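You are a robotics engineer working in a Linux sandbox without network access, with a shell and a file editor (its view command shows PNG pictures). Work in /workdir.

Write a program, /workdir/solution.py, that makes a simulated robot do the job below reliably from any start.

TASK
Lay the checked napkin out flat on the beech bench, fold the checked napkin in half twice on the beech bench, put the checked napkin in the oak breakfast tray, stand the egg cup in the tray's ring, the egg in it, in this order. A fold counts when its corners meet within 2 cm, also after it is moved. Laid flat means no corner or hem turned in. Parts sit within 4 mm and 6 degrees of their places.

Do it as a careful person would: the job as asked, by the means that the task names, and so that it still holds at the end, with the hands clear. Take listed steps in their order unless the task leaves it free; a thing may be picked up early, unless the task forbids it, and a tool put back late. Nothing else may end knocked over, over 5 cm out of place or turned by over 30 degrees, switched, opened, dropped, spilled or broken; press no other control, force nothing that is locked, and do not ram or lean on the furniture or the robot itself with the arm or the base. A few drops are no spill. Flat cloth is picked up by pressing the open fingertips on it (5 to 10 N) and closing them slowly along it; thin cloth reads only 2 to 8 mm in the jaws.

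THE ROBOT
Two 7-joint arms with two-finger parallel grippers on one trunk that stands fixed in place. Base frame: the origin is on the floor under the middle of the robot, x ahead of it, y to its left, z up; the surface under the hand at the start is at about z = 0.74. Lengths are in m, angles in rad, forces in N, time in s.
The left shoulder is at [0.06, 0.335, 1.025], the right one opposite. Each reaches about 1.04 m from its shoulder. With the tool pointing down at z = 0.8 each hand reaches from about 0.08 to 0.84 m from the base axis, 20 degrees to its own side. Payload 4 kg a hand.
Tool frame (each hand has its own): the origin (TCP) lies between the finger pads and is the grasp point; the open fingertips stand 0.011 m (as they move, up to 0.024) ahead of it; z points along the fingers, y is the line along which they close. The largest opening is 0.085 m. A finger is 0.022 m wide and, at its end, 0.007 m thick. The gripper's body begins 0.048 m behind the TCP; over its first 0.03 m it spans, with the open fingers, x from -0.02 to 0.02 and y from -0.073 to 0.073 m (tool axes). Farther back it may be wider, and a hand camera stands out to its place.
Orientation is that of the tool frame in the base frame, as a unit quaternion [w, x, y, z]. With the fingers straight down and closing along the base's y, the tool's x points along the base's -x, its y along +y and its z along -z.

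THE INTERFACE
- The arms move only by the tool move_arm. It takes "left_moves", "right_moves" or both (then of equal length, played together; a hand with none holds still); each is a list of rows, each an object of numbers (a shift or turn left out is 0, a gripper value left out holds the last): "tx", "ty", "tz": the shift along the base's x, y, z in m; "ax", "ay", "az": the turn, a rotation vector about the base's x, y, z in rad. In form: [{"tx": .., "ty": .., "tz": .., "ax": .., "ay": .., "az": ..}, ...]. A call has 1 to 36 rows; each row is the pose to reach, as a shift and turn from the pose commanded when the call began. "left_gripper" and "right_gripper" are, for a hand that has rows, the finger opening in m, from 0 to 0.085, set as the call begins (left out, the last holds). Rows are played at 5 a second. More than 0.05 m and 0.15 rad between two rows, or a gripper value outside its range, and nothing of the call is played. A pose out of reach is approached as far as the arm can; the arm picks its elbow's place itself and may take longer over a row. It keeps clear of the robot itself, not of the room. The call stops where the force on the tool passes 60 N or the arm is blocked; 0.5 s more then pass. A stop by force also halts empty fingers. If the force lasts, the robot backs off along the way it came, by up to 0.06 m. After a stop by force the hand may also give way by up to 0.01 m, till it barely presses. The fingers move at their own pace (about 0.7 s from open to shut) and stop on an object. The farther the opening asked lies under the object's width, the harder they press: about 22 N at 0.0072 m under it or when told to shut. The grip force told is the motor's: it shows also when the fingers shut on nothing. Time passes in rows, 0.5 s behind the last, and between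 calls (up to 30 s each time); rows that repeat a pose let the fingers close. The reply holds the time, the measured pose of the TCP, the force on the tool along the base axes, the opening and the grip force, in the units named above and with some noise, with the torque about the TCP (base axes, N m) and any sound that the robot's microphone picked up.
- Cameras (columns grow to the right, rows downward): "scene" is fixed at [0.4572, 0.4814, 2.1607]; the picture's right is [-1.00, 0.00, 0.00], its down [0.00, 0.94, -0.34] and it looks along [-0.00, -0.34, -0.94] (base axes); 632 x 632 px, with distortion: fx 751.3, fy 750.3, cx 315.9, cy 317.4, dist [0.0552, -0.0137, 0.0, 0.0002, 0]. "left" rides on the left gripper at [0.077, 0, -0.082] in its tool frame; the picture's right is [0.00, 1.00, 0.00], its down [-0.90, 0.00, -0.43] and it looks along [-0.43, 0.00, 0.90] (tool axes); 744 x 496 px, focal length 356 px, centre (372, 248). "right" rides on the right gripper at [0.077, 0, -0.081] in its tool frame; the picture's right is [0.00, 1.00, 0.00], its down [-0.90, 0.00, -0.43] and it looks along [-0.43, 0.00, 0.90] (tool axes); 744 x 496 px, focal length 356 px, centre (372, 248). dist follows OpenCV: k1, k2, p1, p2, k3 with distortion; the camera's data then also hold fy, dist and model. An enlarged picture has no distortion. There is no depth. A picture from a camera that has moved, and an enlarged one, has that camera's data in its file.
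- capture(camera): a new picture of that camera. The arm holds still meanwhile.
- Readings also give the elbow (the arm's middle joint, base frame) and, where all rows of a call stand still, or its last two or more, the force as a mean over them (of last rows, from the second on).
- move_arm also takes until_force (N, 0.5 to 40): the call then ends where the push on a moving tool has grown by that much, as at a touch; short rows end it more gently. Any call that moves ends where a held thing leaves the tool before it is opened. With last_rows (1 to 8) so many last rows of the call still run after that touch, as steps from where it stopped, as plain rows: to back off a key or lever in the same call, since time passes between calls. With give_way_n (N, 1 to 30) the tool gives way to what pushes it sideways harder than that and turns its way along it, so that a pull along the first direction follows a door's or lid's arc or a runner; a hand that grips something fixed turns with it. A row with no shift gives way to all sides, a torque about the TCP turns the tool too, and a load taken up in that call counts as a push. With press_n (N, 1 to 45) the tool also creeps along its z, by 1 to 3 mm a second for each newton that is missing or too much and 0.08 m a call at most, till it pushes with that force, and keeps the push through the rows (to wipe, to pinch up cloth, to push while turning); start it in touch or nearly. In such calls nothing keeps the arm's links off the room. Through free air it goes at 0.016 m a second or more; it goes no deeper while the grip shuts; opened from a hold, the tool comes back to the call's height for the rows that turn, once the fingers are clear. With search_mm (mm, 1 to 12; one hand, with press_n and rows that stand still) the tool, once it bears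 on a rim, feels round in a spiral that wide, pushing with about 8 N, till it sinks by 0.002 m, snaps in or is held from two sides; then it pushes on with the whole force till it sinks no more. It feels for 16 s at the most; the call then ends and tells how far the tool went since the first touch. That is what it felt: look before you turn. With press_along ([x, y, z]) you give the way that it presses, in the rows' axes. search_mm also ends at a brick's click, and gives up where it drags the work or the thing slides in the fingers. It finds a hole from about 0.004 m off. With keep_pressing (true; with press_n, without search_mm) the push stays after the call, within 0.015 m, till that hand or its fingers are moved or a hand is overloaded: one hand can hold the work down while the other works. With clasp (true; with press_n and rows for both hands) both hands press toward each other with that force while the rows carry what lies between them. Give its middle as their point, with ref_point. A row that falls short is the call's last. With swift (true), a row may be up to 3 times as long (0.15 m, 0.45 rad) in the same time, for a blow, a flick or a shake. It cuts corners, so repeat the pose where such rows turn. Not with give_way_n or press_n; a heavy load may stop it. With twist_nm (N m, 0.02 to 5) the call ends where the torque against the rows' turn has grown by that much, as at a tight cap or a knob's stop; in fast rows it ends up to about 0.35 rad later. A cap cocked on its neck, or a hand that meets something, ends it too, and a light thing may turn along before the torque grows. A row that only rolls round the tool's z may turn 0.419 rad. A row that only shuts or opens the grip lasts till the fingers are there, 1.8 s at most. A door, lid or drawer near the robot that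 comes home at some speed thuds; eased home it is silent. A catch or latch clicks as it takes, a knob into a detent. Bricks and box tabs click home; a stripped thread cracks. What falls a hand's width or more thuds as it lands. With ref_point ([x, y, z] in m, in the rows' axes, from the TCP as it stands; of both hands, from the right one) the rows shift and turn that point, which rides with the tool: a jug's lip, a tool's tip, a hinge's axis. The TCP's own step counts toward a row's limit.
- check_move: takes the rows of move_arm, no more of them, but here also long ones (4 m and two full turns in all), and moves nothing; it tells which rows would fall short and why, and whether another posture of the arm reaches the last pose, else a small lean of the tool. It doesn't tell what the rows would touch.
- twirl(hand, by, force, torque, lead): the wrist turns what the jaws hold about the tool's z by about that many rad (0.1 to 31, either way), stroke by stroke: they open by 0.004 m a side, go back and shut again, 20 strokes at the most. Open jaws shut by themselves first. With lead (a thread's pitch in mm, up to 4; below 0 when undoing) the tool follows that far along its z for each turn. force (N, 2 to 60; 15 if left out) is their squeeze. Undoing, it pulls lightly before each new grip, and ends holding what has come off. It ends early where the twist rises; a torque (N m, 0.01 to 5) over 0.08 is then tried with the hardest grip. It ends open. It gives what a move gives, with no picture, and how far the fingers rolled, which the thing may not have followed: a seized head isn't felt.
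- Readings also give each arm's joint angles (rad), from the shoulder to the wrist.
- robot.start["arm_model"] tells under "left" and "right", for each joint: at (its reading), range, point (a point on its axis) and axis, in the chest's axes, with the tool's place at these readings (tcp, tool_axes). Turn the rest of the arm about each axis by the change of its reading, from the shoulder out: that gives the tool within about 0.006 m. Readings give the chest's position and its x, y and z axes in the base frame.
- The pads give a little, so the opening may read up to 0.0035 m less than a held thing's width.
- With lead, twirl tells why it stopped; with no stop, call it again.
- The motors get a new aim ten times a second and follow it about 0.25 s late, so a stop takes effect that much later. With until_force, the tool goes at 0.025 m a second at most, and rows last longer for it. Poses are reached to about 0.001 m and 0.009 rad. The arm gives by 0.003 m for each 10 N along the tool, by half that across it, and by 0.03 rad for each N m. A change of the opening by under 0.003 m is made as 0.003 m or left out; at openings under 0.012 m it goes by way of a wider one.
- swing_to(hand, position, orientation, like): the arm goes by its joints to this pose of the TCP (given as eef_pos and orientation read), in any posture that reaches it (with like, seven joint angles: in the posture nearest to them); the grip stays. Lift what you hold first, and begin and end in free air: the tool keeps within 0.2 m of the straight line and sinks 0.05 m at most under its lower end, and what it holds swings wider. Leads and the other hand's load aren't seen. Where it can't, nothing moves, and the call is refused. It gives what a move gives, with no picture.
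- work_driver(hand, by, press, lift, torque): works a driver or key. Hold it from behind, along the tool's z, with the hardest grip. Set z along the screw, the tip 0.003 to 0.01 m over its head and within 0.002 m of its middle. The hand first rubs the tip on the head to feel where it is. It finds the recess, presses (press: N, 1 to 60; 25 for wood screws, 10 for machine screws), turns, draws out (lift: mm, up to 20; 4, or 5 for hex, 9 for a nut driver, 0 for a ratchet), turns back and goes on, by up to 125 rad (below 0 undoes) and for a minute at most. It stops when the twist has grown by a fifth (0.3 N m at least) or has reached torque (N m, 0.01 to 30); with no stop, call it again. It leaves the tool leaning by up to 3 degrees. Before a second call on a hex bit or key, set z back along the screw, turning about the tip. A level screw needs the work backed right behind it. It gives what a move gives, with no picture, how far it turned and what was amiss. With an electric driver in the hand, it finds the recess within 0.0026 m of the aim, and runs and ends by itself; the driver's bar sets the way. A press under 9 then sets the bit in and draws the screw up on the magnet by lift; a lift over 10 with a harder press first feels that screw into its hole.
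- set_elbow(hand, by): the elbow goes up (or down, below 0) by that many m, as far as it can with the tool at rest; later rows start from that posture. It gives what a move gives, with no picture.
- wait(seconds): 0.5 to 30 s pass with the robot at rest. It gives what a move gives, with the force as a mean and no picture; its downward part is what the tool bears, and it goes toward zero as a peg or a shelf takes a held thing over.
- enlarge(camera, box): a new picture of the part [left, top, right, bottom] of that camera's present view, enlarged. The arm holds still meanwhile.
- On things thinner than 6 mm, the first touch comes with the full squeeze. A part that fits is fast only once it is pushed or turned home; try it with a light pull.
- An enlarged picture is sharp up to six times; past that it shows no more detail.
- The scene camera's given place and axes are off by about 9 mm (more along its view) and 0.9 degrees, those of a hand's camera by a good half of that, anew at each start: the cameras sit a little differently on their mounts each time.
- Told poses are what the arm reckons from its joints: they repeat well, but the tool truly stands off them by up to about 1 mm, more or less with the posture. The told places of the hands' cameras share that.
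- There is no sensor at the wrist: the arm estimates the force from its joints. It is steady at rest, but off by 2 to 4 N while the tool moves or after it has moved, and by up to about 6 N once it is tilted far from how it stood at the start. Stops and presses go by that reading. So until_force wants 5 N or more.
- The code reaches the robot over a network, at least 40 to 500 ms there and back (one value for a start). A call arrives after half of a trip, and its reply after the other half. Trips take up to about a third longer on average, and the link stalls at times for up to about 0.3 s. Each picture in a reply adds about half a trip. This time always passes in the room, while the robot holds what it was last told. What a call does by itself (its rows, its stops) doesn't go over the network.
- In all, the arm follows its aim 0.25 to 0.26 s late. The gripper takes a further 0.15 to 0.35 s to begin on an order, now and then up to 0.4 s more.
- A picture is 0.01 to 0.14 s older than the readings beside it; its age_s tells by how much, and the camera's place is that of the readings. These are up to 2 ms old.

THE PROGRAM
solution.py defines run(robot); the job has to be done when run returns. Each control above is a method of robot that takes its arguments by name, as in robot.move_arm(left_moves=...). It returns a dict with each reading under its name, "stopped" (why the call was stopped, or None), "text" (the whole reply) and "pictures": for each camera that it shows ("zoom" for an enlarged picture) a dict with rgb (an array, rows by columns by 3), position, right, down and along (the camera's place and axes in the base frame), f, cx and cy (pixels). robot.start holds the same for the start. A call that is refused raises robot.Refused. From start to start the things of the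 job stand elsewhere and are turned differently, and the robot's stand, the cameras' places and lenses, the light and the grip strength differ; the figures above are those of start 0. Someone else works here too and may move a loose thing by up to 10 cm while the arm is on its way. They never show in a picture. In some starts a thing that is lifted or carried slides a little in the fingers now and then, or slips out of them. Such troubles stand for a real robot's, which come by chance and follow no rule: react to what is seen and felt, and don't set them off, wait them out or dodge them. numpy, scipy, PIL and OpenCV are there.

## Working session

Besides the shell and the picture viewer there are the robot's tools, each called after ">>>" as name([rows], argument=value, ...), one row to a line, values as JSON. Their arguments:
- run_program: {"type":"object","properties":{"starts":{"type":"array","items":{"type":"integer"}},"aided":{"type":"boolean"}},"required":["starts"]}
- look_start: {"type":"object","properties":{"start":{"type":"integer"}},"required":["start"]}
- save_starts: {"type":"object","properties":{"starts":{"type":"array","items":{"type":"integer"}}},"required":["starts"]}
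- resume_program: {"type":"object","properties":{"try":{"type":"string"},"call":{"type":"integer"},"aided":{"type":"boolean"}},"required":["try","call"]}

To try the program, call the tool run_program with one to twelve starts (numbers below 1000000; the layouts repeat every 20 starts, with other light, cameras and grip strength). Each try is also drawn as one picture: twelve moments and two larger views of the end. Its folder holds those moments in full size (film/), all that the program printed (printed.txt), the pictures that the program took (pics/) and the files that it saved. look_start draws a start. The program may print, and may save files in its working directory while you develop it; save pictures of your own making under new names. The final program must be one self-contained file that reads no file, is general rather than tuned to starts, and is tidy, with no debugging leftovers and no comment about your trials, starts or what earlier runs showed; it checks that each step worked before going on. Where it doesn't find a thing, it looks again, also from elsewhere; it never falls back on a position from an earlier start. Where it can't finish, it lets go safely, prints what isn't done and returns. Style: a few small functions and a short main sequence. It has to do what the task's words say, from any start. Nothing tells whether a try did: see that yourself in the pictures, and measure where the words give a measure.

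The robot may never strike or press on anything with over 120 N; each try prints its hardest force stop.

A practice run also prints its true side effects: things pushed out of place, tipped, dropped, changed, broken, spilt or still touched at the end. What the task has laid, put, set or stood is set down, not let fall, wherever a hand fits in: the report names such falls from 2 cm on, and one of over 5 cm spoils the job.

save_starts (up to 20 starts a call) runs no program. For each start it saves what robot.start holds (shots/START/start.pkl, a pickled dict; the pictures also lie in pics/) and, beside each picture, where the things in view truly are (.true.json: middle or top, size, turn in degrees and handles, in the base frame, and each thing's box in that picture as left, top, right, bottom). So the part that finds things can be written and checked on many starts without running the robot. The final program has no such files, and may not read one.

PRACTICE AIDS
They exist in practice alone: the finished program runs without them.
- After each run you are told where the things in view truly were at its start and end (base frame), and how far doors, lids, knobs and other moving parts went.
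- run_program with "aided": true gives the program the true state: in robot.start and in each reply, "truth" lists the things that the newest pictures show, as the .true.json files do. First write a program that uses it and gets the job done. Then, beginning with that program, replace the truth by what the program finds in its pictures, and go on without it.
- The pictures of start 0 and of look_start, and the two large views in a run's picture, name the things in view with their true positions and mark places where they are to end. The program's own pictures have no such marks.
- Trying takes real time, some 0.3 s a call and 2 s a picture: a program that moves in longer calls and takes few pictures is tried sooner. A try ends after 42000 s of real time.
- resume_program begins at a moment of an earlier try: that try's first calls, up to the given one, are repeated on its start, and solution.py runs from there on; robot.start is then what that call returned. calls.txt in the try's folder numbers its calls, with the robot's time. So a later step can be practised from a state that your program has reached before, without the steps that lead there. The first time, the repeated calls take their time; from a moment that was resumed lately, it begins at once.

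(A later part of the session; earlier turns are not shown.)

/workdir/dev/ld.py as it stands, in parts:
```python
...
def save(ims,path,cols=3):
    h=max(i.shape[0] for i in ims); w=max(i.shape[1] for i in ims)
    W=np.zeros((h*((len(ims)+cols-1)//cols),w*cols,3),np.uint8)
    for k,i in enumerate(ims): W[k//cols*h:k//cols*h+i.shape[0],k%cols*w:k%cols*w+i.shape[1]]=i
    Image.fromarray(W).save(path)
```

>>> resume_program(try="151_start89", call=106, aided=true)

```text
start 89: the program ran to its end; ended at 315 s after 31 calls; force stops 0; side effects: none; picture: runs/155_start89/film.png
truly, at the start (base frame, m): checked napkin middle [0.645, -0.366, 0.758], its own corners [[0.687, -0.331, 0.741], [0.738, -0.406, 0.743], [0.624, -0.445, 0.74], [0.543, -0.239, 0.741]], 31% lying open; beech bench top [0.635, 0.09, 0.74], turned -90.0 degrees; oak breakfast tray top [0.493, 0.27, 0.746], turned -90.0 degrees; egg cup middle [0.345, -0.441, 0.771], turned 4.0 degrees; boiled egg middle [0.344, -0.361, 0.777], turned -2.0 degrees; egg board middle [0.343, -0.406, 0.752], turned -2.0 degrees; oak breakfast tray middle [0.455, 0.27, 0.751], turned -90.0 degrees
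truly, at the end (base frame, m): checked napkin middle [0.493, 0.272, 0.748], its own corners [[0.41, 0.178, 0.748], [0.406, 0.175, 0.748], [0.407, 0.177, 0.75], [0.41, 0.178, 0.747]], 26% lying open; beech bench top [0.635, 0.09, 0.74], turned -90.0 degrees; oak breakfast tray top [0.493, 0.27, 0.746], turned -90.0 degrees; egg cup middle [0.345, -0.441, 0.771], turned 4.0 degrees; boiled egg middle [0.344, -0.361, 0.777], turned -2.0 degrees; oak breakfast tray middle [0.455, 0.27, 0.751], turned -90.0 degrees; egg board middle [0.343, -0.406, 0.752], turned -2.0 degrees
0.06
FOLD 1 box [191 304] fill 0.98 match [None, 0.92, 0.57, None] pairs [4, 6] [411 -204 5|403 165 25|407 164 21|411 -205 1]
[441 -140 33] [-0.01  0.31] [-30 -65 1|-30 -64 5|-31 -7 42|-28 -1 46] -205
[442 -208 28] [-0.01  0.15] [-31 -6 38|-28 1 41|-31 3 1|-31 4 5] -214
[17] t=286 seen 0.27 FOLD 2 box [196 200] fill 0.96 match [0.55, 0.57, 0.52, 0.49] pairs [21] [411 -204 1|407 -225 1|410 -224 2|411 -205 1]
carried
[31] t=314 seen 0.27 TRAY box [198 204] fill 0.93 match [0.47, 0.76, 0.1, 0.08] pairs [5] [410 178 8|406 175 8|407 177 10|410 178 7]
```

>>> resume_program(try="152_start114", call=86, aided=true)

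```text
start 114: the program ran to its end; ended at 257 s after 31 calls; force stops 0; side effects: none; picture: runs/156_start114/film.png
truly, at the start (base frame, m): checked napkin middle [0.579, -0.349, 0.758], its own corners [[0.608, -0.276, 0.745], [0.68, -0.346, 0.743], [0.608, -0.473, 0.741], [0.411, -0.302, 0.741]], 30% lying open; beech bench top [0.585, 0.19, 0.74], turned -90.0 degrees; oak breakfast tray top [0.443, 0.37, 0.746], turned -90.0 degrees; egg cup middle [0.299, -0.333, 0.771], turned -8.0 degrees; boiled egg middle [0.312, -0.244, 0.777], turned -8.0 degrees; egg board middle [0.305, -0.288, 0.752], turned -8.0 degrees; oak breakfast tray middle [0.405, 0.37, 0.751], turned -90.0 degrees
truly, at the end (base frame, m): checked napkin middle [0.436, 0.36, 0.749], its own corners [[0.353, 0.276, 0.748], [0.356, 0.246, 0.764], [0.34, 0.276, 0.75], [0.352, 0.275, 0.747]], 28% lying open; beech bench top [0.585, 0.19, 0.74], turned -90.0 degrees; oak breakfast tray top [0.443, 0.37, 0.746], turned -90.0 degrees; egg cup middle [0.299, -0.333, 0.771], turned -8.0 degrees; boiled egg middle [0.312, -0.244, 0.777], turned -8.0 degrees; oak breakfast tray middle [0.405, 0.37, 0.751], turned -90.0 degrees; egg board middle [0.305, -0.288, 0.752], turned -8.0 degrees
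0.06
FOLD 1 box [189 305] fill 0.98 match [None, 0.93, 0.69, None] pairs [2, 7] [345 -103 1|344 268 26|347 264 21|346 -105 1]
[373 -41 32] [-0.    0.31] [-27 -64 1|-27 -62 1|-28 -12 46|-27 -1 47] -105
[373 -106 26] [0.   0.14] [-29 -9 43|-26 0 1|-26 1 2|-28 1 41] -115
[17] t=227 seen 0.28 FOLD 2 box [194 205] fill 0.97 match [0.74, 0.46, 0.6, 0.39] pairs [33] [346 -104 2|341 -137 1|344 -131 2|346 -106 1]
carried
[31] t=257 seen 0.29 TRAY box [203 228] fill 0.89 match [0.22, 0.44, 0.15, 0.4] pairs [37] [353 276 8|356 246 24|340 276 10|352 275 7]
```

```bash
cd /workdir; cat > dev/lp.py <<'EOF'
"""lp.py nruns idx,idx,.. [w] : the middle of some of the last pictures of the last runs"""
import glob, sys
from PIL import Image
nr=int(sys.argv[1]); idx=eval('['+sys.argv[2]+']'); w=int(sys.argv[3]) if len(sys.argv)>3 else 280
runs=sorted(glob.glob('runs/*'))[-nr:]
W=Image.new('RGB',(w*len(idx),w*nr))
for a,r in enumerate(runs):
    fs=sorted(glob.glob(r+'/pics/*.png'))
    for b,i in enumerate(idx):
        if -i>len(fs): continue
        im=Image.open(fs[i]).convert('RGB')
        if 'zoom' not in fs[i]: im=im.crop((172,0,572,400))
        W.paste(im.resize((w,w)).point(lambda v:min(255,int(v*1.3))),(w*b,w*a))
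W.save('/tmp/a.png')
EOF
python3 dev/lp.py 4 -5,-4,-3,-2,-1
```

```text
(no output)
```

View /tmp/a.png

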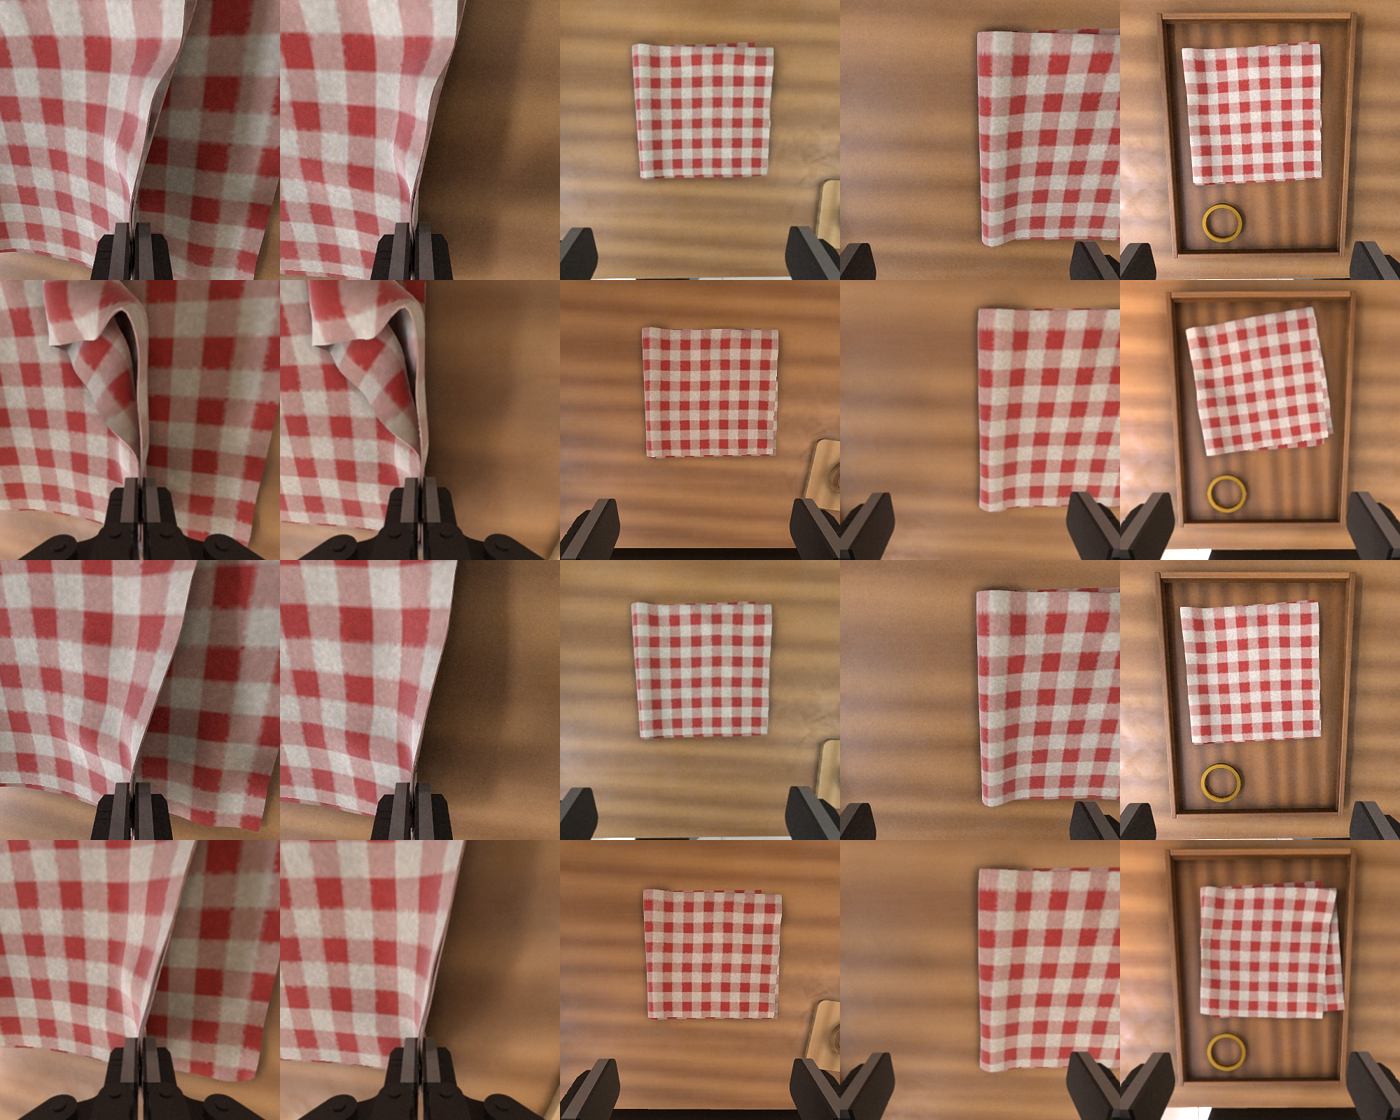

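```bash
cd /workdir; ls dev; cat dev/build.sh; cat dev/p3_fold.py; cat dev/x35.py; cat dev/log.py
```

```text
act1.py
build.sh
cal.py
crop.py
e1.py
e10.py
e11.py
e2.py
e3.py
e4.py
e5.py
e6.py
e7.py
e8.py
e9.py
ids.py
kin.py
last.sh
ld.py
lib0.py
lib1.py
lock
log.py
lp.py
m.py
mock.py
p1_vision.py
p2_arms.py
p3_fold.py
p3_napkin.py
p3_old.py
p3_v2.py
p3_v3.py
p3_v4.py
p3_v5.py
p4_egg.py
sv.py
t1.py
t2.py
t3.py
t4.py
t5.py
tops.py
vis.py
x1.py
x10.py
x11.py
x12.py
x13.py
x14.py
x15.py
x16.py
x17.py
x18.py
x19.py
x2.py
x20.py
x21.py
x22.py
x23.py
x24.py
x25.py
x26.py
x27.py
x28.py
x29.py
x3.py
x30.py
x31.py
x32.py
x33.py
x34.py
x35.py
x36.py
x4.py
x5.py
x6.py
x7.py
x8.py
x9.py
zm.py
zz.py
#!/bin/bash
cd /workdir; cat dev/p1_vision.py dev/p2_arms.py dev/p3_napkin.py dev/p3_fold.py dev/p4_egg.py dev/log.py dev/$1.py > solution.py; python3 -c "import solution"


# ---------------------------------------------------------------- folding the napkin

GATHER = 0.039                  # opening of the jaws for the pinch that starts the first fold
INSET = 0.016                   # from an edge to the middle of a finger that pinches it
JUT = 0.0195                    # how far the doubled napkin's end is carried past the inside of the tray's rim
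STRIP = 0.361                   # length of the doubled napkin, seen from above, with that end on the rim
ROLL = [(0.017, 0.05, 0.2), (0.052, 0.05, -0.3), (0.11, 0.038, -0.5), (0.19, 0.03, -0.5), (0.29, 0.032, -0.3)]


def edge_near(view, xy, inward):
    """The point of the outline that lies from xy along `inward`."""
    edge = view.edge[norm(view.edge - xy) < 0.032]
    if not len(edge):
        raise Trouble('an edge is not where it was')
    return xy + np.median((edge - xy) @ inward) * inward


def middle_spots(arms, site, cloth, edges):
    """Spots at two opposite edges, on the line between the stripes that halves them; the jaws shut along the edges."""
    spots, reds, ways = {}, {}, {h: along(b.xy - a.xy) for h, (a, b) in edges.items()}
    for hand, (a, b) in edges.items():
        way, middle = ways[hand], (a.xy + b.xy) / 2
        spots[hand] = spot(hand, middle + INSET * left_of(way), bearing(-left_of(way)), np.pi)
        reds[hand] = cloth.stripe_phase(middle, way) * way
        if not can_pinch(site, hand, spots[hand]):
            raise Trouble('the napkin lies out of reach')
    to_red = CHECK / 4 * np.sign((reds['left'] + reds['right']) @ way) * way
    spots = {h: moved(p, reds[h] - to_red) for h, p in spots.items()}
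    for hand, view in close_look(arms, spots).items():
        way, inward = ways[hand], left_of(ways[hand])
        xy = edge_near(view, spots[hand][:2], inward)
        spots[hand][:2] = xy + view.stripe_phase(xy + to_red, way) * way + INSET * inward
    return spots


def fold_once(arms, site, cloth):
    """Lift the flat napkin by the middles of two hems and lay it down doubled, one end just over the tray's rim."""
    near_left, near_right, far_right, far_left = cloth.four_tips()
    site.find_tray(arms)
    pinch(arms, middle_spots(arms, site, cloth, {'left': (far_left, near_left), 'right': (near_right, far_right)}), GATHER)
    drape(arms, site.in_tray(PLACE + 0.08, JUT - (TRAY[1] + NAPKIN) / 2), unit(site.tray.turn), HALVES, ledge=0.022)
    release(arms, HANDS)


def stroke_off(arms, opening, way, path):
    """Open the left hand a little and take it away along `way`, which lays down the edge that it held."""
    arms.still(['left'], 2, opening)
    arms.go({'left': [raised(moved(arms.aim['left'], on * way), up) for on, up in path]}, step=0.015)


def clamp_end(arms, p, way):
    """Put one finger of the left hand under the end that juts over the rim, and shut the other on it from above."""
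    before = moved(p, -0.035 * way)
    arms.travel({'left': raised(before, 0.05), 'right': parked('right')}, 0.04)
    for _ in range(2):
        arms.go({'left': [before, before, p]}, step=0.015, rest=1)
        arms.go({'left': raised(p, 0.003)}, 0.0, rest=2)
        if arms.holds('left'):
            return
        arms.go({'left': [raised(p, 0.003), raised(before, 0.003)]}, 0.04, step=0.01)
    raise Trouble('the end of the napkin is not in the jaws')


def see_strip(arms, site):
    """The part of the doubled napkin that lies flat beside the tray."""
    middle = site.in_tray(PLACE, -0.32)
    pic = arms.look_at(middle, 0.3, 'left')
    cv2.fillConvexPoly(pic['free'], project(pic, lifted(rectangle(TRAY + 0.1, site.tray), BENCH)).astype(np.int32), 0)
    return see_napkin(pic, middle, 0.25)


def fold_again(arms, site, cloth):
    """Take the doubled napkin by the end on the rim and roll that end over, low down, onto the other one."""
    near_left, near_right, far_right, far_left = cloth.box()
    way = along(near_right + far_right - near_left - far_left)
    end = edge_near(cloth, (near_right + far_right) / 2 - V['side'] * left_of(way), -way)
    length = -depth_in(TRAY, site.tray, end)
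    rim, heading = end - length * way, bearing(left_of(way))
    clamp_end(arms, pose(rim + 0.008 * way, 0.029, heading, way), way)
    path = ROLL + [(2 * length - STRIP + V['over'], V['h'], -0.15)]
    arms.go({'left': [pose(rim + on * way, height, heading, lean * way) for on, height, lean in path[:-2]]}, step=0.025)
    for on, height, lean in path[-2:]:
        arms.go({'left': pose(rim + on * way, height, heading, lean * way)}, step=0.025); arms.look('left')
        q = arms.aim['left']; print(mm(q[:3] - (0, 0, BENCH)), q[4:].round(2), mm(np.array(sorted(K().tolist(), key=lambda k: k[1])) - np.r_[q[:2], BENCH]), mm(K()[:, 1].min()))
    if not arms.holds('left'):
        raise Trouble('the napkin slipped')
    stroke_off(arms, 0.012, way, [(0.015, 0.002), (0.04, 0.006), (0.045, 0.05)])


def carry(arms, site, cloth):
    """Take the folded napkin by the middle of its last fold and draw it over the rim into the tray."""
    near_left, _, _, far_left = cloth.box()
    way, into = left_of(along(far_left - near_left)), left_of(unit(site.tray.turn))
    p = spot('left', (near_left + far_left) / 2, bearing(far_left - near_left))
    p[:2] = edge_near(close_look(arms, {'left': p})['left'], p[:2], -way) - 0.01 * way
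    pinch(arms, {'left': p}, 0.032, 0.012)
    end = pose(site.in_tray(PLACE, NAPKIN / 4 - 0.013), 0.016, site.tray.turn, -0.2 * into)
    arms.go({'left': [raised(moved(p, 0.03 * way), 0.044), raised(moved(end, -0.03 * into), 0.034), end]}, step=0.025)
    stroke_off(arms, 0.016, into, [(0.008, 0.004), (0.022, 0.03), (0.022, 0.08)])


def lies_folded(cloth, size, slack):
    """Whether the napkin fills a rectangle of this size, with at most `slack` sticking out."""
    box = cloth.box()
    sides = norm(box[[3, 1]] - box[0])
    excess = sides - size
    return cloth.whole and excess.max() < slack and excess.min() > -0.03 and cloth.area > 0.9 * sides.prod()

def spreadness(tag, cloth):
    k = K(); b = cloth.box(); s = norm(b[[3, 1]] - b[0]); tips = [cloth.tip_near(xy, 0.05) for xy in b]
    pairs = sorted(norm(k[:, None] - k)[np.triu_indices(4, 1)] * 1000)
    print(f'{tag} box {mm(s)} fill {cloth.area / s.prod():.2f} match', [t and round(float(t.match), 2) for t in tips], 'pairs', np.round(pairs[:2] if pairs[-1] > 200 else pairs[-1:]).astype(int).tolist(), mm(k - [0, 0, BENCH]))

def run(robot):
    arms, site = resumed(robot); V.update(over=0.01, h=0.028, side=(0.035, 0.06)[slot() // 2]); print(V['side'])
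    if norm(K()[0] - K()[3]) > 0.1 and norm(K()[0] - K()[1]) > 0.1:
        cloth = survey(arms, site, site.middle)
        fold_once(arms, site, cloth); print('tray', mm(site.tray.xy), round(site.tray.turn, 3), R.truth['oak breakfast tray']['centre'])
    cloth = see_strip(arms, site); spreadness('FOLD 1', cloth)
    fold_again(arms, site, cloth)
    cloth = survey(arms, site, site.in_tray(PLACE, -0.39), 0.26); spreadness('FOLD 2', cloth)
    carry(arms, site, cloth); print('carried')
    cloth = survey(arms, site, site.in_tray(PLACE, 0), 0.26); spreadness('TRAY', cloth)


# ================= DEV
import time, json, pickle, traceback
class Logged:
    def __init__(s, robot, limit=400):
        s.r = robot; s.start = robot.start; s.Refused = robot.Refused; s.n = 0; s.t0 = time.time(); s.log = open('log.txt', 'w'); s.limit = limit; s.held = False
        s.truth = {t['name'] + ('' if 'centre' in t else ' top'): t for t in robot.start.get('truth') or []}; s.t = robot.start['time_s']; s.tb = s.t
    def __getattr__(s, name):
        def call(**k):
            if s.t - s.tb > s.limit: raise SystemError('time limit')
            r = getattr(s.r, name)(**k); s.n += 1; s.t = r.get('time_s') or s.t
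            extra = [l for l in r['text'].split('\n') if not l.startswith(('left_', 'right_', 'chest', 'time_s', 'left joints', 'right joints', 'stopped in'))]
            fr = [f.name for f in traceback.extract_stack()[:-1] if f.filename.endswith('solution.py') and f.name not in ('play', 'run', 'wrapped')]
            args = {a: (len(v) if isinstance(v, list) and a.endswith('moves') else v) for a, v in k.items()}
            s.log.write(f"[{s.n}] {'>'.join(fr[-3:])} t={s.t} real={time.time()-s.t0:.0f} {args} {(r.get('stopped') or '')[:90]} " + ' | '.join(f"{h[0]} {r[h+'_eef_pos']} F{r[h+'_contact_force']} o{r[h+'_opening']} g{r[h+'_grip_force']} q7 {r[h+'_joint angles'][6]}" for h in HANDS if h+'_eef_pos' in r) + str(extra if 'left_eef_pos' in r and extra else '') + '\n')
            if 'left_eef_pos' in r and (extra or r.get('stopped') and 'seat' not in fr): print(f'  [{s.n}]', fr[-3:], (r.get('stopped') or '')[:70], extra)
            held = any(r.get(h + '_grip_force', 0) > 8 and r[h + '_opening'] > 0.03 for h in HANDS)
            for t in r.get('truth') or []:
                key = t['name'] + ('' if 'centre' in t else ' top'); old = s.truth.get(key); s.truth[key] = t
                if t['name'] == 'checked napkin': s.log.write(f"      NAPKIN {(np.array(t['own_corners'])*1000).round().astype(int).tolist()} {t['lies_open']} {t['top_z']}\n")
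                elif old and 'centre' in t and norm(np.subtract(old['centre'], t['centre'])) > 0.003 and not s.held and not held: print(f'  [{s.n}] MOVED', key, old['centre'], t['centre'], t.get('tilt'))
            s.log.flush(); s.held = held if 'left_eef_pos' in r else s.held
            return r
        return call
    def nap(s, tag=''):
        t = s.truth.get('checked napkin')
        if not t: print(f'[{s.n}] t={s.t}', tag); return
        K = np.array(t['own_corners']); D = norm(K[:, None] - K)
        sides = (norm(K - np.roll(K, 1, 0)) * 1000).round().astype(int).tolist()
        print(f'[{s.n}] t={s.t}', tag, (K * 1000).round().astype(int).tolist(), 'sides', sides, f'max {D.max()*1000:.0f}', t['lies_open'], t['top_z'])

def traced(name, after=None):
    f = globals()[name]
    def wrapped(*a, **k):
        if not after: print('  >', name)
        out = f(*a, **k)
        if after: after(out)
        return out
    globals()[name] = wrapped

def describe(c):
    tips = c.four_tips(); s = f'seen {c.area/NAPKIN**2:.2f}'
    if tips and c.area > 0.85 * NAPKIN ** 2:
        xy = np.array([t.xy for t in tips]); s += f' m{min(t.match for t in tips):.2f} {(norm(xy-np.roll(xy,-1,0))*1000).round().astype(int).tolist()} h{min(c.hem_match(a,b) for a,b in zip(tips,tips[1:]+tips[:1])):.2f}'
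    t = R.truth.get('checked napkin')
    if t and t['lies_open'] > 0.85: k = K(); s += f" | {t['lies_open']} {(norm(k - np.roll(k, 1, 0)) * 1000).round().astype(int).tolist()} {t['top_z']}"
    print(f'[{R.n}] t={R.t:.0f}', s.replace(', ', ' '), end=' ')

def begin(robot, limit=400):
    global R, START
    import os
    R = Logged(robot, limit); START = int(os.getcwd().split('start')[-1]) if 'start' in os.getcwd() else 0
    traced('survey', describe)
    for n in ('fetch',): traced(n)
    return R

def slot():
    import os
    for k in range(200):
        try: os.mkdir(f'/workdir/dev/lock/{k}'); return k
        except FileExistsError: pass

SITES = {100: ((0.5, 0.321, 0.007), (0.404, -0.342, 0)), 89: ((0.455, 0.272, 0.014), (0.342, -0.404, -0.04)), 114: ((0.399, 0.371, 0), (0.302, -0.287, -0.14)), 80: ((0.506, 0.321, 0.007), (0.404, -0.341, 0))}
def resumed(robot, tray=None, board=None, limit=400):
    begin(robot, limit)
    if tray is None and START in SITES: tray, board = SITES[START]
    r = R.wait(seconds=0.5)
    R.start = dict(r, pictures={h: R.capture(camera=h)['pictures'][h] for h in HANDS})
    if tray is None:
        arms = Arms(R); site = Site(arms); print('site', [tuple(np.r_[f.xy, f.turn].round(3).tolist()) for f in (site.tray, site.board)]); return arms, site
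    site = Site.__new__(Site); it = iter([Frame(np.array(f[:2]), f[2], 1) for f in (tray, board)])
    globals()['locate'], keep = (lambda *a: next(it)), locate
    arms = Arms(R); site.__init__(arms); globals()['locate'] = keep
    return arms, site

def K():
    if "checked napkin" not in R.truth: R.truth["checked napkin"] = dict(own_corners=np.zeros((4, 3)), lies_open=0, top_z=0)
    return np.array(R.truth['checked napkin']['own_corners'])

def rel(tag, arms=None):
    k = K(); m = k.mean(0)
    if arms or norm(k[:, None] - k).max() < 0.1:
        c = np.array(R.truth['checked napkin'].get('centre', m)); d = along(c[:2] - m[:2]); a = bearing(d) + np.pi / 4
        k = (k - m) @ np.array([[*unit(a), 0], [*left_of(unit(a)), 0], [0, 0, 1]]).T + m
    print(f'[{R.n}]', tag, mm(k - np.r_[m[:2], BENCH]), f'max {norm(k[:, None] - k).max()*1000:.0f}', 'top', mm(R.truth['checked napkin']['top_z'] - BENCH), mm(m[:2]) if not arms else '')

def mm(v): return str((np.array(v) * 1000).round().astype(int).tolist()).replace(', ', ' ').replace('] [', '|').replace('[[', '[').replace(']]', ']')

def zoom(hands=HANDS):
    for h in hands: R.enlarge(camera=h, box=[252, 190, 492, 380])


def tell(tag, arms, K0):
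    print(f'[{R.n}]', tag, mm(K() - K0), [arms.opening(h) for h in HANDS])
```

```bash
cd /workdir; cat dev/p3_napkin.py
```

```text
# ---------------------------------------------------------------- the bench

def locate(arms, name, size, step, guess, hand, height=0.44):
    """Find the tray or the board, looking from other places where the first picture doesn't show it well."""
    seen = Frame(np.array(guess), 0.0, 0.0)
    for shift in ((0, 0), None, (0, 0.2), (0, -0.2), (0.2, 0), (0, 0.45), (0, -0.45)):
        xy = seen.xy if shift is None else np.add(guess, shift)
        seen = find_rectangle(arms.look_at(xy, height, hand), size, xy, 0.42, step)
        if seen.match > 0.6:
            return seen
    raise Trouble(f'the {name} is not in sight')


class Site:
    """The tray, the board, and the free place between them where the napkin is spread."""

    def __init__(self, arms):
        self.tray = locate(arms, 'tray', TRAY, 0.07, (0.45, 0.36), 'left')
        self.board = locate(arms, 'egg board', BOARD, -0.05, (0.42, -0.26), 'right')
        tray, board = rectangle(TRAY, self.tray), rectangle(BOARD, self.board)
        self.y = (tray[:, 1].min() - RIM + board[:, 1].max()) / 2
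        self.near = max(0.32, tray[:, 0].min() - 0.01)
        self.middle = np.array([self.near + NAPKIN / 2, self.y])
        self.past_board = board[:, 0].max()

    def room(self, xy):
        """The least distance from a point to the tray and the board."""
        return -max(depth_in(TRAY + 2 * RIM, self.tray, xy), depth_in(BOARD, self.board, xy))

    def find_tray(self, arms):
        """Find the tray anew; a look from close above its right rim tells that rim's place to a millimetre."""
        self.tray = locate(arms, 'tray', TRAY, 0.07, self.tray.xy, 'left', 0.32)
        rim, across = self.in_tray(PLACE, -(TRAY[1] + RIM) / 2), left_of(unit(self.tray.turn))
        arms.travel({'left': pose(rim - (0.05, 0), 0.08)})
        self.tray = self.tray._replace(xy=self.tray.xy + rim_offset(arms.look('left'), rim, across) * across)

    def in_tray(self, x, y):
        """A point given from the tray's middle, along the tray's own axes."""
        return self.tray.xy + x * unit(self.tray.turn) + y * left_of(unit(self.tray.turn))


# ---------------------------------------------------------------- handling cloth

# Ways of laying down what two hands hold: distance still to go, height, and lean of the fingers along the way.
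TRIANGLE = [(0.34, 0.356, 0), (0.32, 0.296, 0), (0.05, 0.036, 0), (0, 0.012, 0)]
CURTAIN = np.array([(0.43, 0.39, -0.75), (0.425, 0.36, -0.75), (0.35, 0.315, -0.6), (0.09, 0.065, -0.1), (0.02, 0.02, 0)])
HALVES = np.array([(0.27, 0.215, 0), (0.27, 0.176, 0), (0.18, 0.141, -0.1), (0.085, 0.086, -0.2), (0.005, 0.016, -0.4), (0, 0.006, -0.4)])


def survey(arms, site, guess, height=0.46):
    """The whole napkin, in one picture if it can be had."""
    cloth = None
    for xy in (guess, None, site.middle, site.middle + (0.15, -0.35), site.tray.xy):
        if xy is None and cloth is None:
            continue
        pic = arms.look_at(cloth.centre if xy is None else xy, height)
        wide = see_napkin(pic, site.middle, 0.7, 0.003)
        cloth = wide and see_napkin(pic, wide.centre, 0.36)
        if cloth and (cloth.whole or xy is None):
            return cloth
        height = 0.48
    if cloth is None:
        raise Trouble('the napkin is not in sight')
    return cloth


def spot(hand, xy, heading, period=2 * np.pi):
    """A pose just over the cloth, with both fingertips equally high."""
    heading = easy(hand, xy, heading, period)
    return leaned(hand, pose(xy, 0.004, heading), unit(heading))


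def can_pinch(site, hand, p):
    tips = p[:2] + np.outer([-0.027, 0.027], left_of(unit(p[3])))
    return reaches(hand, p) and norm(p[4:]) < 0.5 and min(map(site.room, tips)) > 0.018


def close_look(arms, spots):
    """Bring the open hands over their spots; gives the napkin as each of them sees it from there."""
    arms.travel({h: raised(spots[h], 0.11) if h in spots else arms.aim[h] for h in HANDS})
    views = {h: see_napkin(arms.look(h), p[:2], 0.13) for h, p in spots.items()}
    if not all(views.values()):
        raise Trouble('the napkin is not where it was')
    return views


def shut(arms, hands, opening, toward=None):
    """Shut the jaws slowly while they press on the cloth.

    With `toward` (a direction for each hand), the finger on that side stays where it is and the other comes to it.
    """
    arms.still(hands, 4, press_n=9)
    for share in (2 / 3, 1 / 3, 0):
        arms.play({h: [moved(arms.aim[h], s * opening * toward[h]) for s in (1 / 12, 1 / 6)] if toward else [arms.aim[h]] for h in hands},
                  share * opening, press_n=9)


def pinch(arms, spots, opening, rise=0.03):
    """Gather the cloth between the fingertips and lift it a little."""
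    arms.travel({h: raised(p, 0.03) for h, p in spots.items()}, opening)
    arms.go(spots)
    shut(arms, spots, opening)
    arms.lift(spots, rise, 0.0, 0.015)
    if not all(map(arms.holds, spots)):
        raise Trouble('a pinch took no cloth')


def unpinch(arms, opening, outward):
    """Open the jaws while they press, which draws the gathered cloth flat again, each hand going its way outward."""
    arms.still(HANDS, 4, press_n=6)
    for share in (1 / 2, 1):
        arms.play({h: [moved(arms.aim[h], s * opening * outward[h]) for s in (0, 1 / 8, 1 / 4)] for h in HANDS}, share * opening, press_n=6)
    arms.lift(HANDS, 0.05)


def drape(arms, end, way, path, span=None, ledge=0.0):
    """Lift what both hands hold, turn it across `way`, and lay it down so that the held edge comes to `end`."""
    start = dict(arms.aim)
    line, middle = start['left'][:2] - start['right'][:2], (start['left'][:2] + start['right'][:2]) / 2
    turn = wrap(bearing(left_of(way)) - bearing(line), 0, np.pi)
    top, (_, peak, tilt) = end - path[0][0] * way, path[0]
    rising = [(0, 0.3), (0, 0.9), (0.1, 1)] if span is None else [(0.1, 0.37), (0.4, 0.66), (0.7, 0.85)]
    steps = [(middle + s * (top - middle), up * peak, s * tilt, s) for s, up in rising]
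    steps += [(end - ahead * way, height, lean, 1) for ahead, height, lean in path]

    def poses(hand):
        splay = start[hand][4:] @ along(line) if norm(line) < 0.22 else 0
        for xy, height, lean, share in steps:
            across = unit(bearing(line) + share * turn)
            half = (norm(line) + share * ((span or norm(line)) - norm(line))) / 2
            yield pose(xy + SIDE[hand] * half * across, height + ledge * (hand == 'left'), start[hand][3] + share * turn, lean * way + splay * across)
    arms.go({h: list(poses(h))[:4] for h in HANDS}, step=0.04, rest=3)
    if V.get('hang'): R.enlarge(camera='scene', box=[230, 150, 430, 350]); rel('hangs', arms)
    if not all(map(arms.holds, HANDS)):
        raise Trouble('the napkin slipped')
    arms.go({h: list(poses(h))[4:] for h in HANDS}, step=0.03)


def release(arms, hands):
    arms.still(hands, 1, 0.04)
    arms.lift(hands, 0.05)


def set_down(arms, site):
    """Bring whatever the hands still hold of the napkin down to the free place, and let go."""
    holding = [h for h in HANDS if arms.holds(h)]
    idle = [h for h in HANDS if h not in holding]
    if idle:
        arms.lift(idle, 0.05, OPEN)
        arms.travel({h: parked(h) for h in idle})
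    if holding and max(arms.aim[h][2] for h in holding) < BENCH + 0.045:
        arms.go({h: pose(arms.aim[h], 0.012, arms.aim[h][3], arms.aim[h][4:]) for h in holding})
    elif holding:
        shift = site.middle - np.mean([arms.aim[h][:2] for h in holding], 0)
        arms.go({h: [raised(arms.aim[h], 0.06), pose(arms.aim[h][:2] + shift, arms.aim[h][2] - BENCH + 0.06, arms.aim[h][3]),
                     pose(arms.aim[h][:2] + shift + (0.1, 0), 0.03, arms.aim[h][3])] for h in holding})
    if holding:
        release(arms, holding)


# ---------------------------------------------------------------- spreading the napkin

def corner_spot(tip):
    inward = along(tip.back + tip.ahead)
    return spot('right', tip.xy + 0.037 * inward, bearing(inward), np.pi), bearing(-inward)


def open_out(arms, site, cloth):
    """Hang the napkin by a corner, draw it out on the bench, take it near its tail too, and lay it out as a triangle."""
    tips = [t for t in cloth.tips if can_pinch(site, 'right', corner_spot(t)[0])]
    if not tips:
        return fetch(arms, site, cloth)
    p, outward = corner_spot(max(tips, key=lambda t: cloth.promise(t) - 6 * norm(t.xy - (site.near, site.y))))
    arms.travel({'left': parked('left'), 'right': raised(p, 0.11)})
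    pinch(arms, {'right': p}, 0.045)
    heading = min((-np.pi / 2, np.pi / 2), key=lambda a: abs(wrap(a + np.pi / 2 - p[3] + outward)))
    x, y = site.past_board + 0.145, min(site.y + 0.115, 0.1)
    arms.go({'right': [raised(p, 0.16), pose((x, y), 0.5, heading, (0.4, 0.45))]}, rest=2)
    arms.go({'right': [pose((x, y - 0.06), 0.43, heading, (0.3, 0.35)), pose((x + 0.02, y - 0.5), 0.06, heading)]}, step=0.04)
    pinch(arms, {'left': tail_spot(arms, (x - 0.03, y - 0.08))}, 0.05)
    span = norm(arms.aim['left'][:2] - arms.aim['right'][:2]) - 0.005
    drape(arms, np.array([site.near + 0.355, site.y - 0.115]), unit(0), TRIANGLE, span)
    release(arms, HANDS)


def tail_spot(arms, near):
    """A spot on the far edge of the drawn-out napkin, a hand's width from its tail."""
    arms.travel({'left': above(near, 0.32)})
    view = see_napkin(arms.look('left'), near, 0.25)
    if view is None or not arms.holds('right'):
        raise Trouble('the napkin slipped')
    i = np.argmax(norm(view.edge - arms.aim['right'][:2])) - 105
    edge = view.piece(i - 20, i + 21)
    way = along(edge[-1] - edge[0])
    return spot('left', edge.mean(0) + 0.003 * left_of(way), bearing(way), np.pi)


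def fetch(arms, site, cloth):
    """Draw the napkin by its body to the free place, where its corners can be had."""
    inside = cloth.top.xy(np.argwhere(shrink(cloth.mask, 15))[::200])
    options = [(h, spot(h, xy, 0, np.pi)) for h in HANDS for xy in inside]
    options = [(h, p) for h, p in options if can_pinch(site, h, p) or reaches(h, p) and depth_in(TRAY, site.tray, p[:2]) > 0.06]
    if not options:
        raise Trouble('the napkin is out of reach')
    hand, p = max(options, key=lambda o: site.room(o[1][:2]) - 2 * norm(o[1][:2] - cloth.centre) - norm(o[1][4:]))
    arms.travel({h: raised(p, 0.11) if h == hand else parked(h) for h in HANDS})
    arms.go({hand: raised(p, 0.04)}, 0.06)
    arms.go({hand: p}, until_force=8)
    pinch(arms, {hand: arms.aim[hand]}, 0.06)
    arms.lift([hand], 0.25, step=0.045)
    set_down(arms, site)


Hold = namedtuple('Hold', 'spots way shift full merit')


V = dict(pinch='across', end='press', splay=0.45, yaw=0.45, off=0.0)
NIP = 0.032                     # opening of the jaws for the pinch at a corner


def hem_holds(site, cloth):
    """The ways in which both hands can take a hem near its ends."""
    for hem in cloth.hems():
        length = norm(hem.ends[1] - hem.ends[0])
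        a, b, turn = {'across': (0.013, 0.028, 0), 'diag': (0.0215, 0.0215, np.pi / 4), 'along': (0.028, 0.013, np.pi / 2)}[V['pinch']]
        places = [(xy + a * sense * way + b * left_of(way), bearing(sense * way) - sense * turn + np.pi * (length < 0.27), left_of(way))
                  for xy, way, sense in zip(hem.ends, hem.ways, (hem.sense, -hem.sense))]
        for side in (1, -1):
            (left, _, inward), (right, _, _) = places[::side]
            line = left - right
            spots = {h: spot(h, xy, heading, 2 * np.pi if turn < 1 else np.pi) for h, (xy, heading, _) in zip(HANDS, places[::side])}
            if line[1] > 0.01 and all(can_pinch(site, h, p) for h, p in spots.items()):
                full = length > 0.335
                yield Hold(spots, np.sign(inward @ left_of(line)), side * max(0, NAPKIN - length) / 2, full,
                           hem.clean + 2 * full + 10 * min(length, 0.36) + line[1])


def hang_flat(arms, site, hold):
    """Lift the napkin by a hem and lay it down like a curtain, the same face up."""
    pinch(arms, hold.spots, NIP)
    span = norm(hold.spots['left'][:2] - hold.spots['right'][:2]) - {'across': 0.003, 'diag': 0.024, 'along': 0.032}[V['pinch']]
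    way = np.array([hold.way, 0])
    drape(arms, site.middle + (NAPKIN / 2 - 0.03) * way + (0, hold.shift), way, CURTAIN * [1, 1, hold.way < 0], span)
    jaws = {h: left_of(unit(arms.aim[h][3])) for h in HANDS}
    outward = {h: jaws[h] * np.sign(jaws[h] @ (way + (0, SIDE[h]))) for h in HANDS}
    ends = {h: pose(arms.aim[h][:2] + 0.02 * way, 0.003, arms.aim[h][3]) for h in HANDS}
    if V['end'] == 'press':
        arms.go({h: [raised(moved(p, 0.012 * way), 0.012), moved(p, 0.012 * (way - outward[h]))] for h, p in ends.items()}, step=0.015)
        unpinch(arms, NIP + 0.008, outward)
    else:
        arms.go({h: p + np.r_[0, 0, 0.007, 0, 0.6 * outward[h]] for h, p in ends.items()})
        arms.still(HANDS, 1, 0.014)
        arms.go({h: raised(moved(arms.aim[h], -0.03 * outward[h]), 0.035) for h in HANDS}, step=0.015)


def smoothing_strokes(site, cloth):
    """For a napkin that lies nearly flat: strokes that bring its two worst corners to where they belong.

    Each first goes inward, which rolls out a hem that is turned under, and then outward, which draws the cloth flat.
    """
    tips = cloth.four_tips()
    if not tips or cloth.area < 0.85 * NAPKIN ** 2:
        return None
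    a, b, c, d = max((tips, tips[2:] + tips[:2]), key=lambda t: t[2].match + t[3].match + 20 * norm(t[2].xy - t[3].xy))
    if min(c.match, d.match) < 0.55 or norm(c.xy - d.xy) < 0.965 * NAPKIN:
        return None
    way = along(d.xy - c.xy)
    strokes = {}
    for hand, (tip, mate, sideways) in zip(HANDS, sorted([(a, d, -way), (b, c, way)], key=lambda t: -t[0].xy[1])):
        inward = np.array([sideways, -left_of(way)])
        corner = mate.xy + NAPKIN * left_of(way)
        lack = inward @ (tip.xy - corner)
        start = tip.xy + (0.008, 0.008) @ inward
        turn = start + np.clip(2.4 * (lack - 0.003), 0, 0.055) @ inward
        end = corner + (0.005, 0.005) @ inward
        strokes[hand] = [spot(hand, xy, bearing(way), np.pi) for xy in (start, turn, end)]
        if norm(lack) > 0.075 or min(site.room(start), site.room(end)) < 0.014:
            return None
    return strokes


def smooth(arms, strokes):
    arms.travel({h: raised(s[0], 0.03) for h, s in strokes.items()}, 0.0)
    arms.go({h: s[0] for h, s in strokes.items()})
    arms.still(strokes, 3, press_n=4)
    arms.go({h: [moved(arms.aim[h], p - s[0]) for p in (s[1], s[1], s[2])] for h, s in strokes.items()}, step=0.012, press_n=4)
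    arms.lift(strokes, 0.05)


def lies_flat(cloth):
    tips = cloth.four_tips()
    if not tips or min(t.match for t in tips) < 0.55:
        return False
    xy = np.array([t.xy for t in tips])
    return (abs(norm(xy - np.roll(xy, 1, 0)) / NAPKIN - 1).max() < 0.03 and abs(norm(xy[0] - xy[2]) - norm(xy[1] - xy[3])) < 0.014
            and min(cloth.hem_match(a, b) for a, b in zip(tips, tips[1:] + tips[:1])) > 0.3)


def spread(arms, site, cloth, steps):
    """One more step toward a flat napkin; `steps` names those before it, and this one is added."""
    strokes = smoothing_strokes(site, cloth)
    hold = max(hem_holds(site, cloth), key=lambda h: h.merit, default=None)
    hung = [step for step in steps if step != 'smooth']
    if strokes and steps[-2:] != ['smooth'] * 2:
        steps.append('smooth')
        smooth(arms, strokes)
    elif hold and (hold.full or hung[-2:] != ['part hem'] * 2) and (len(hung) < 5 or 'corner' in hung[-5:]):
        steps.append('hem' if hold.full else 'part hem')
        hang_flat(arms, site, hold)
    else:
        steps.append('corner')
        open_out(arms, site, cloth)
```

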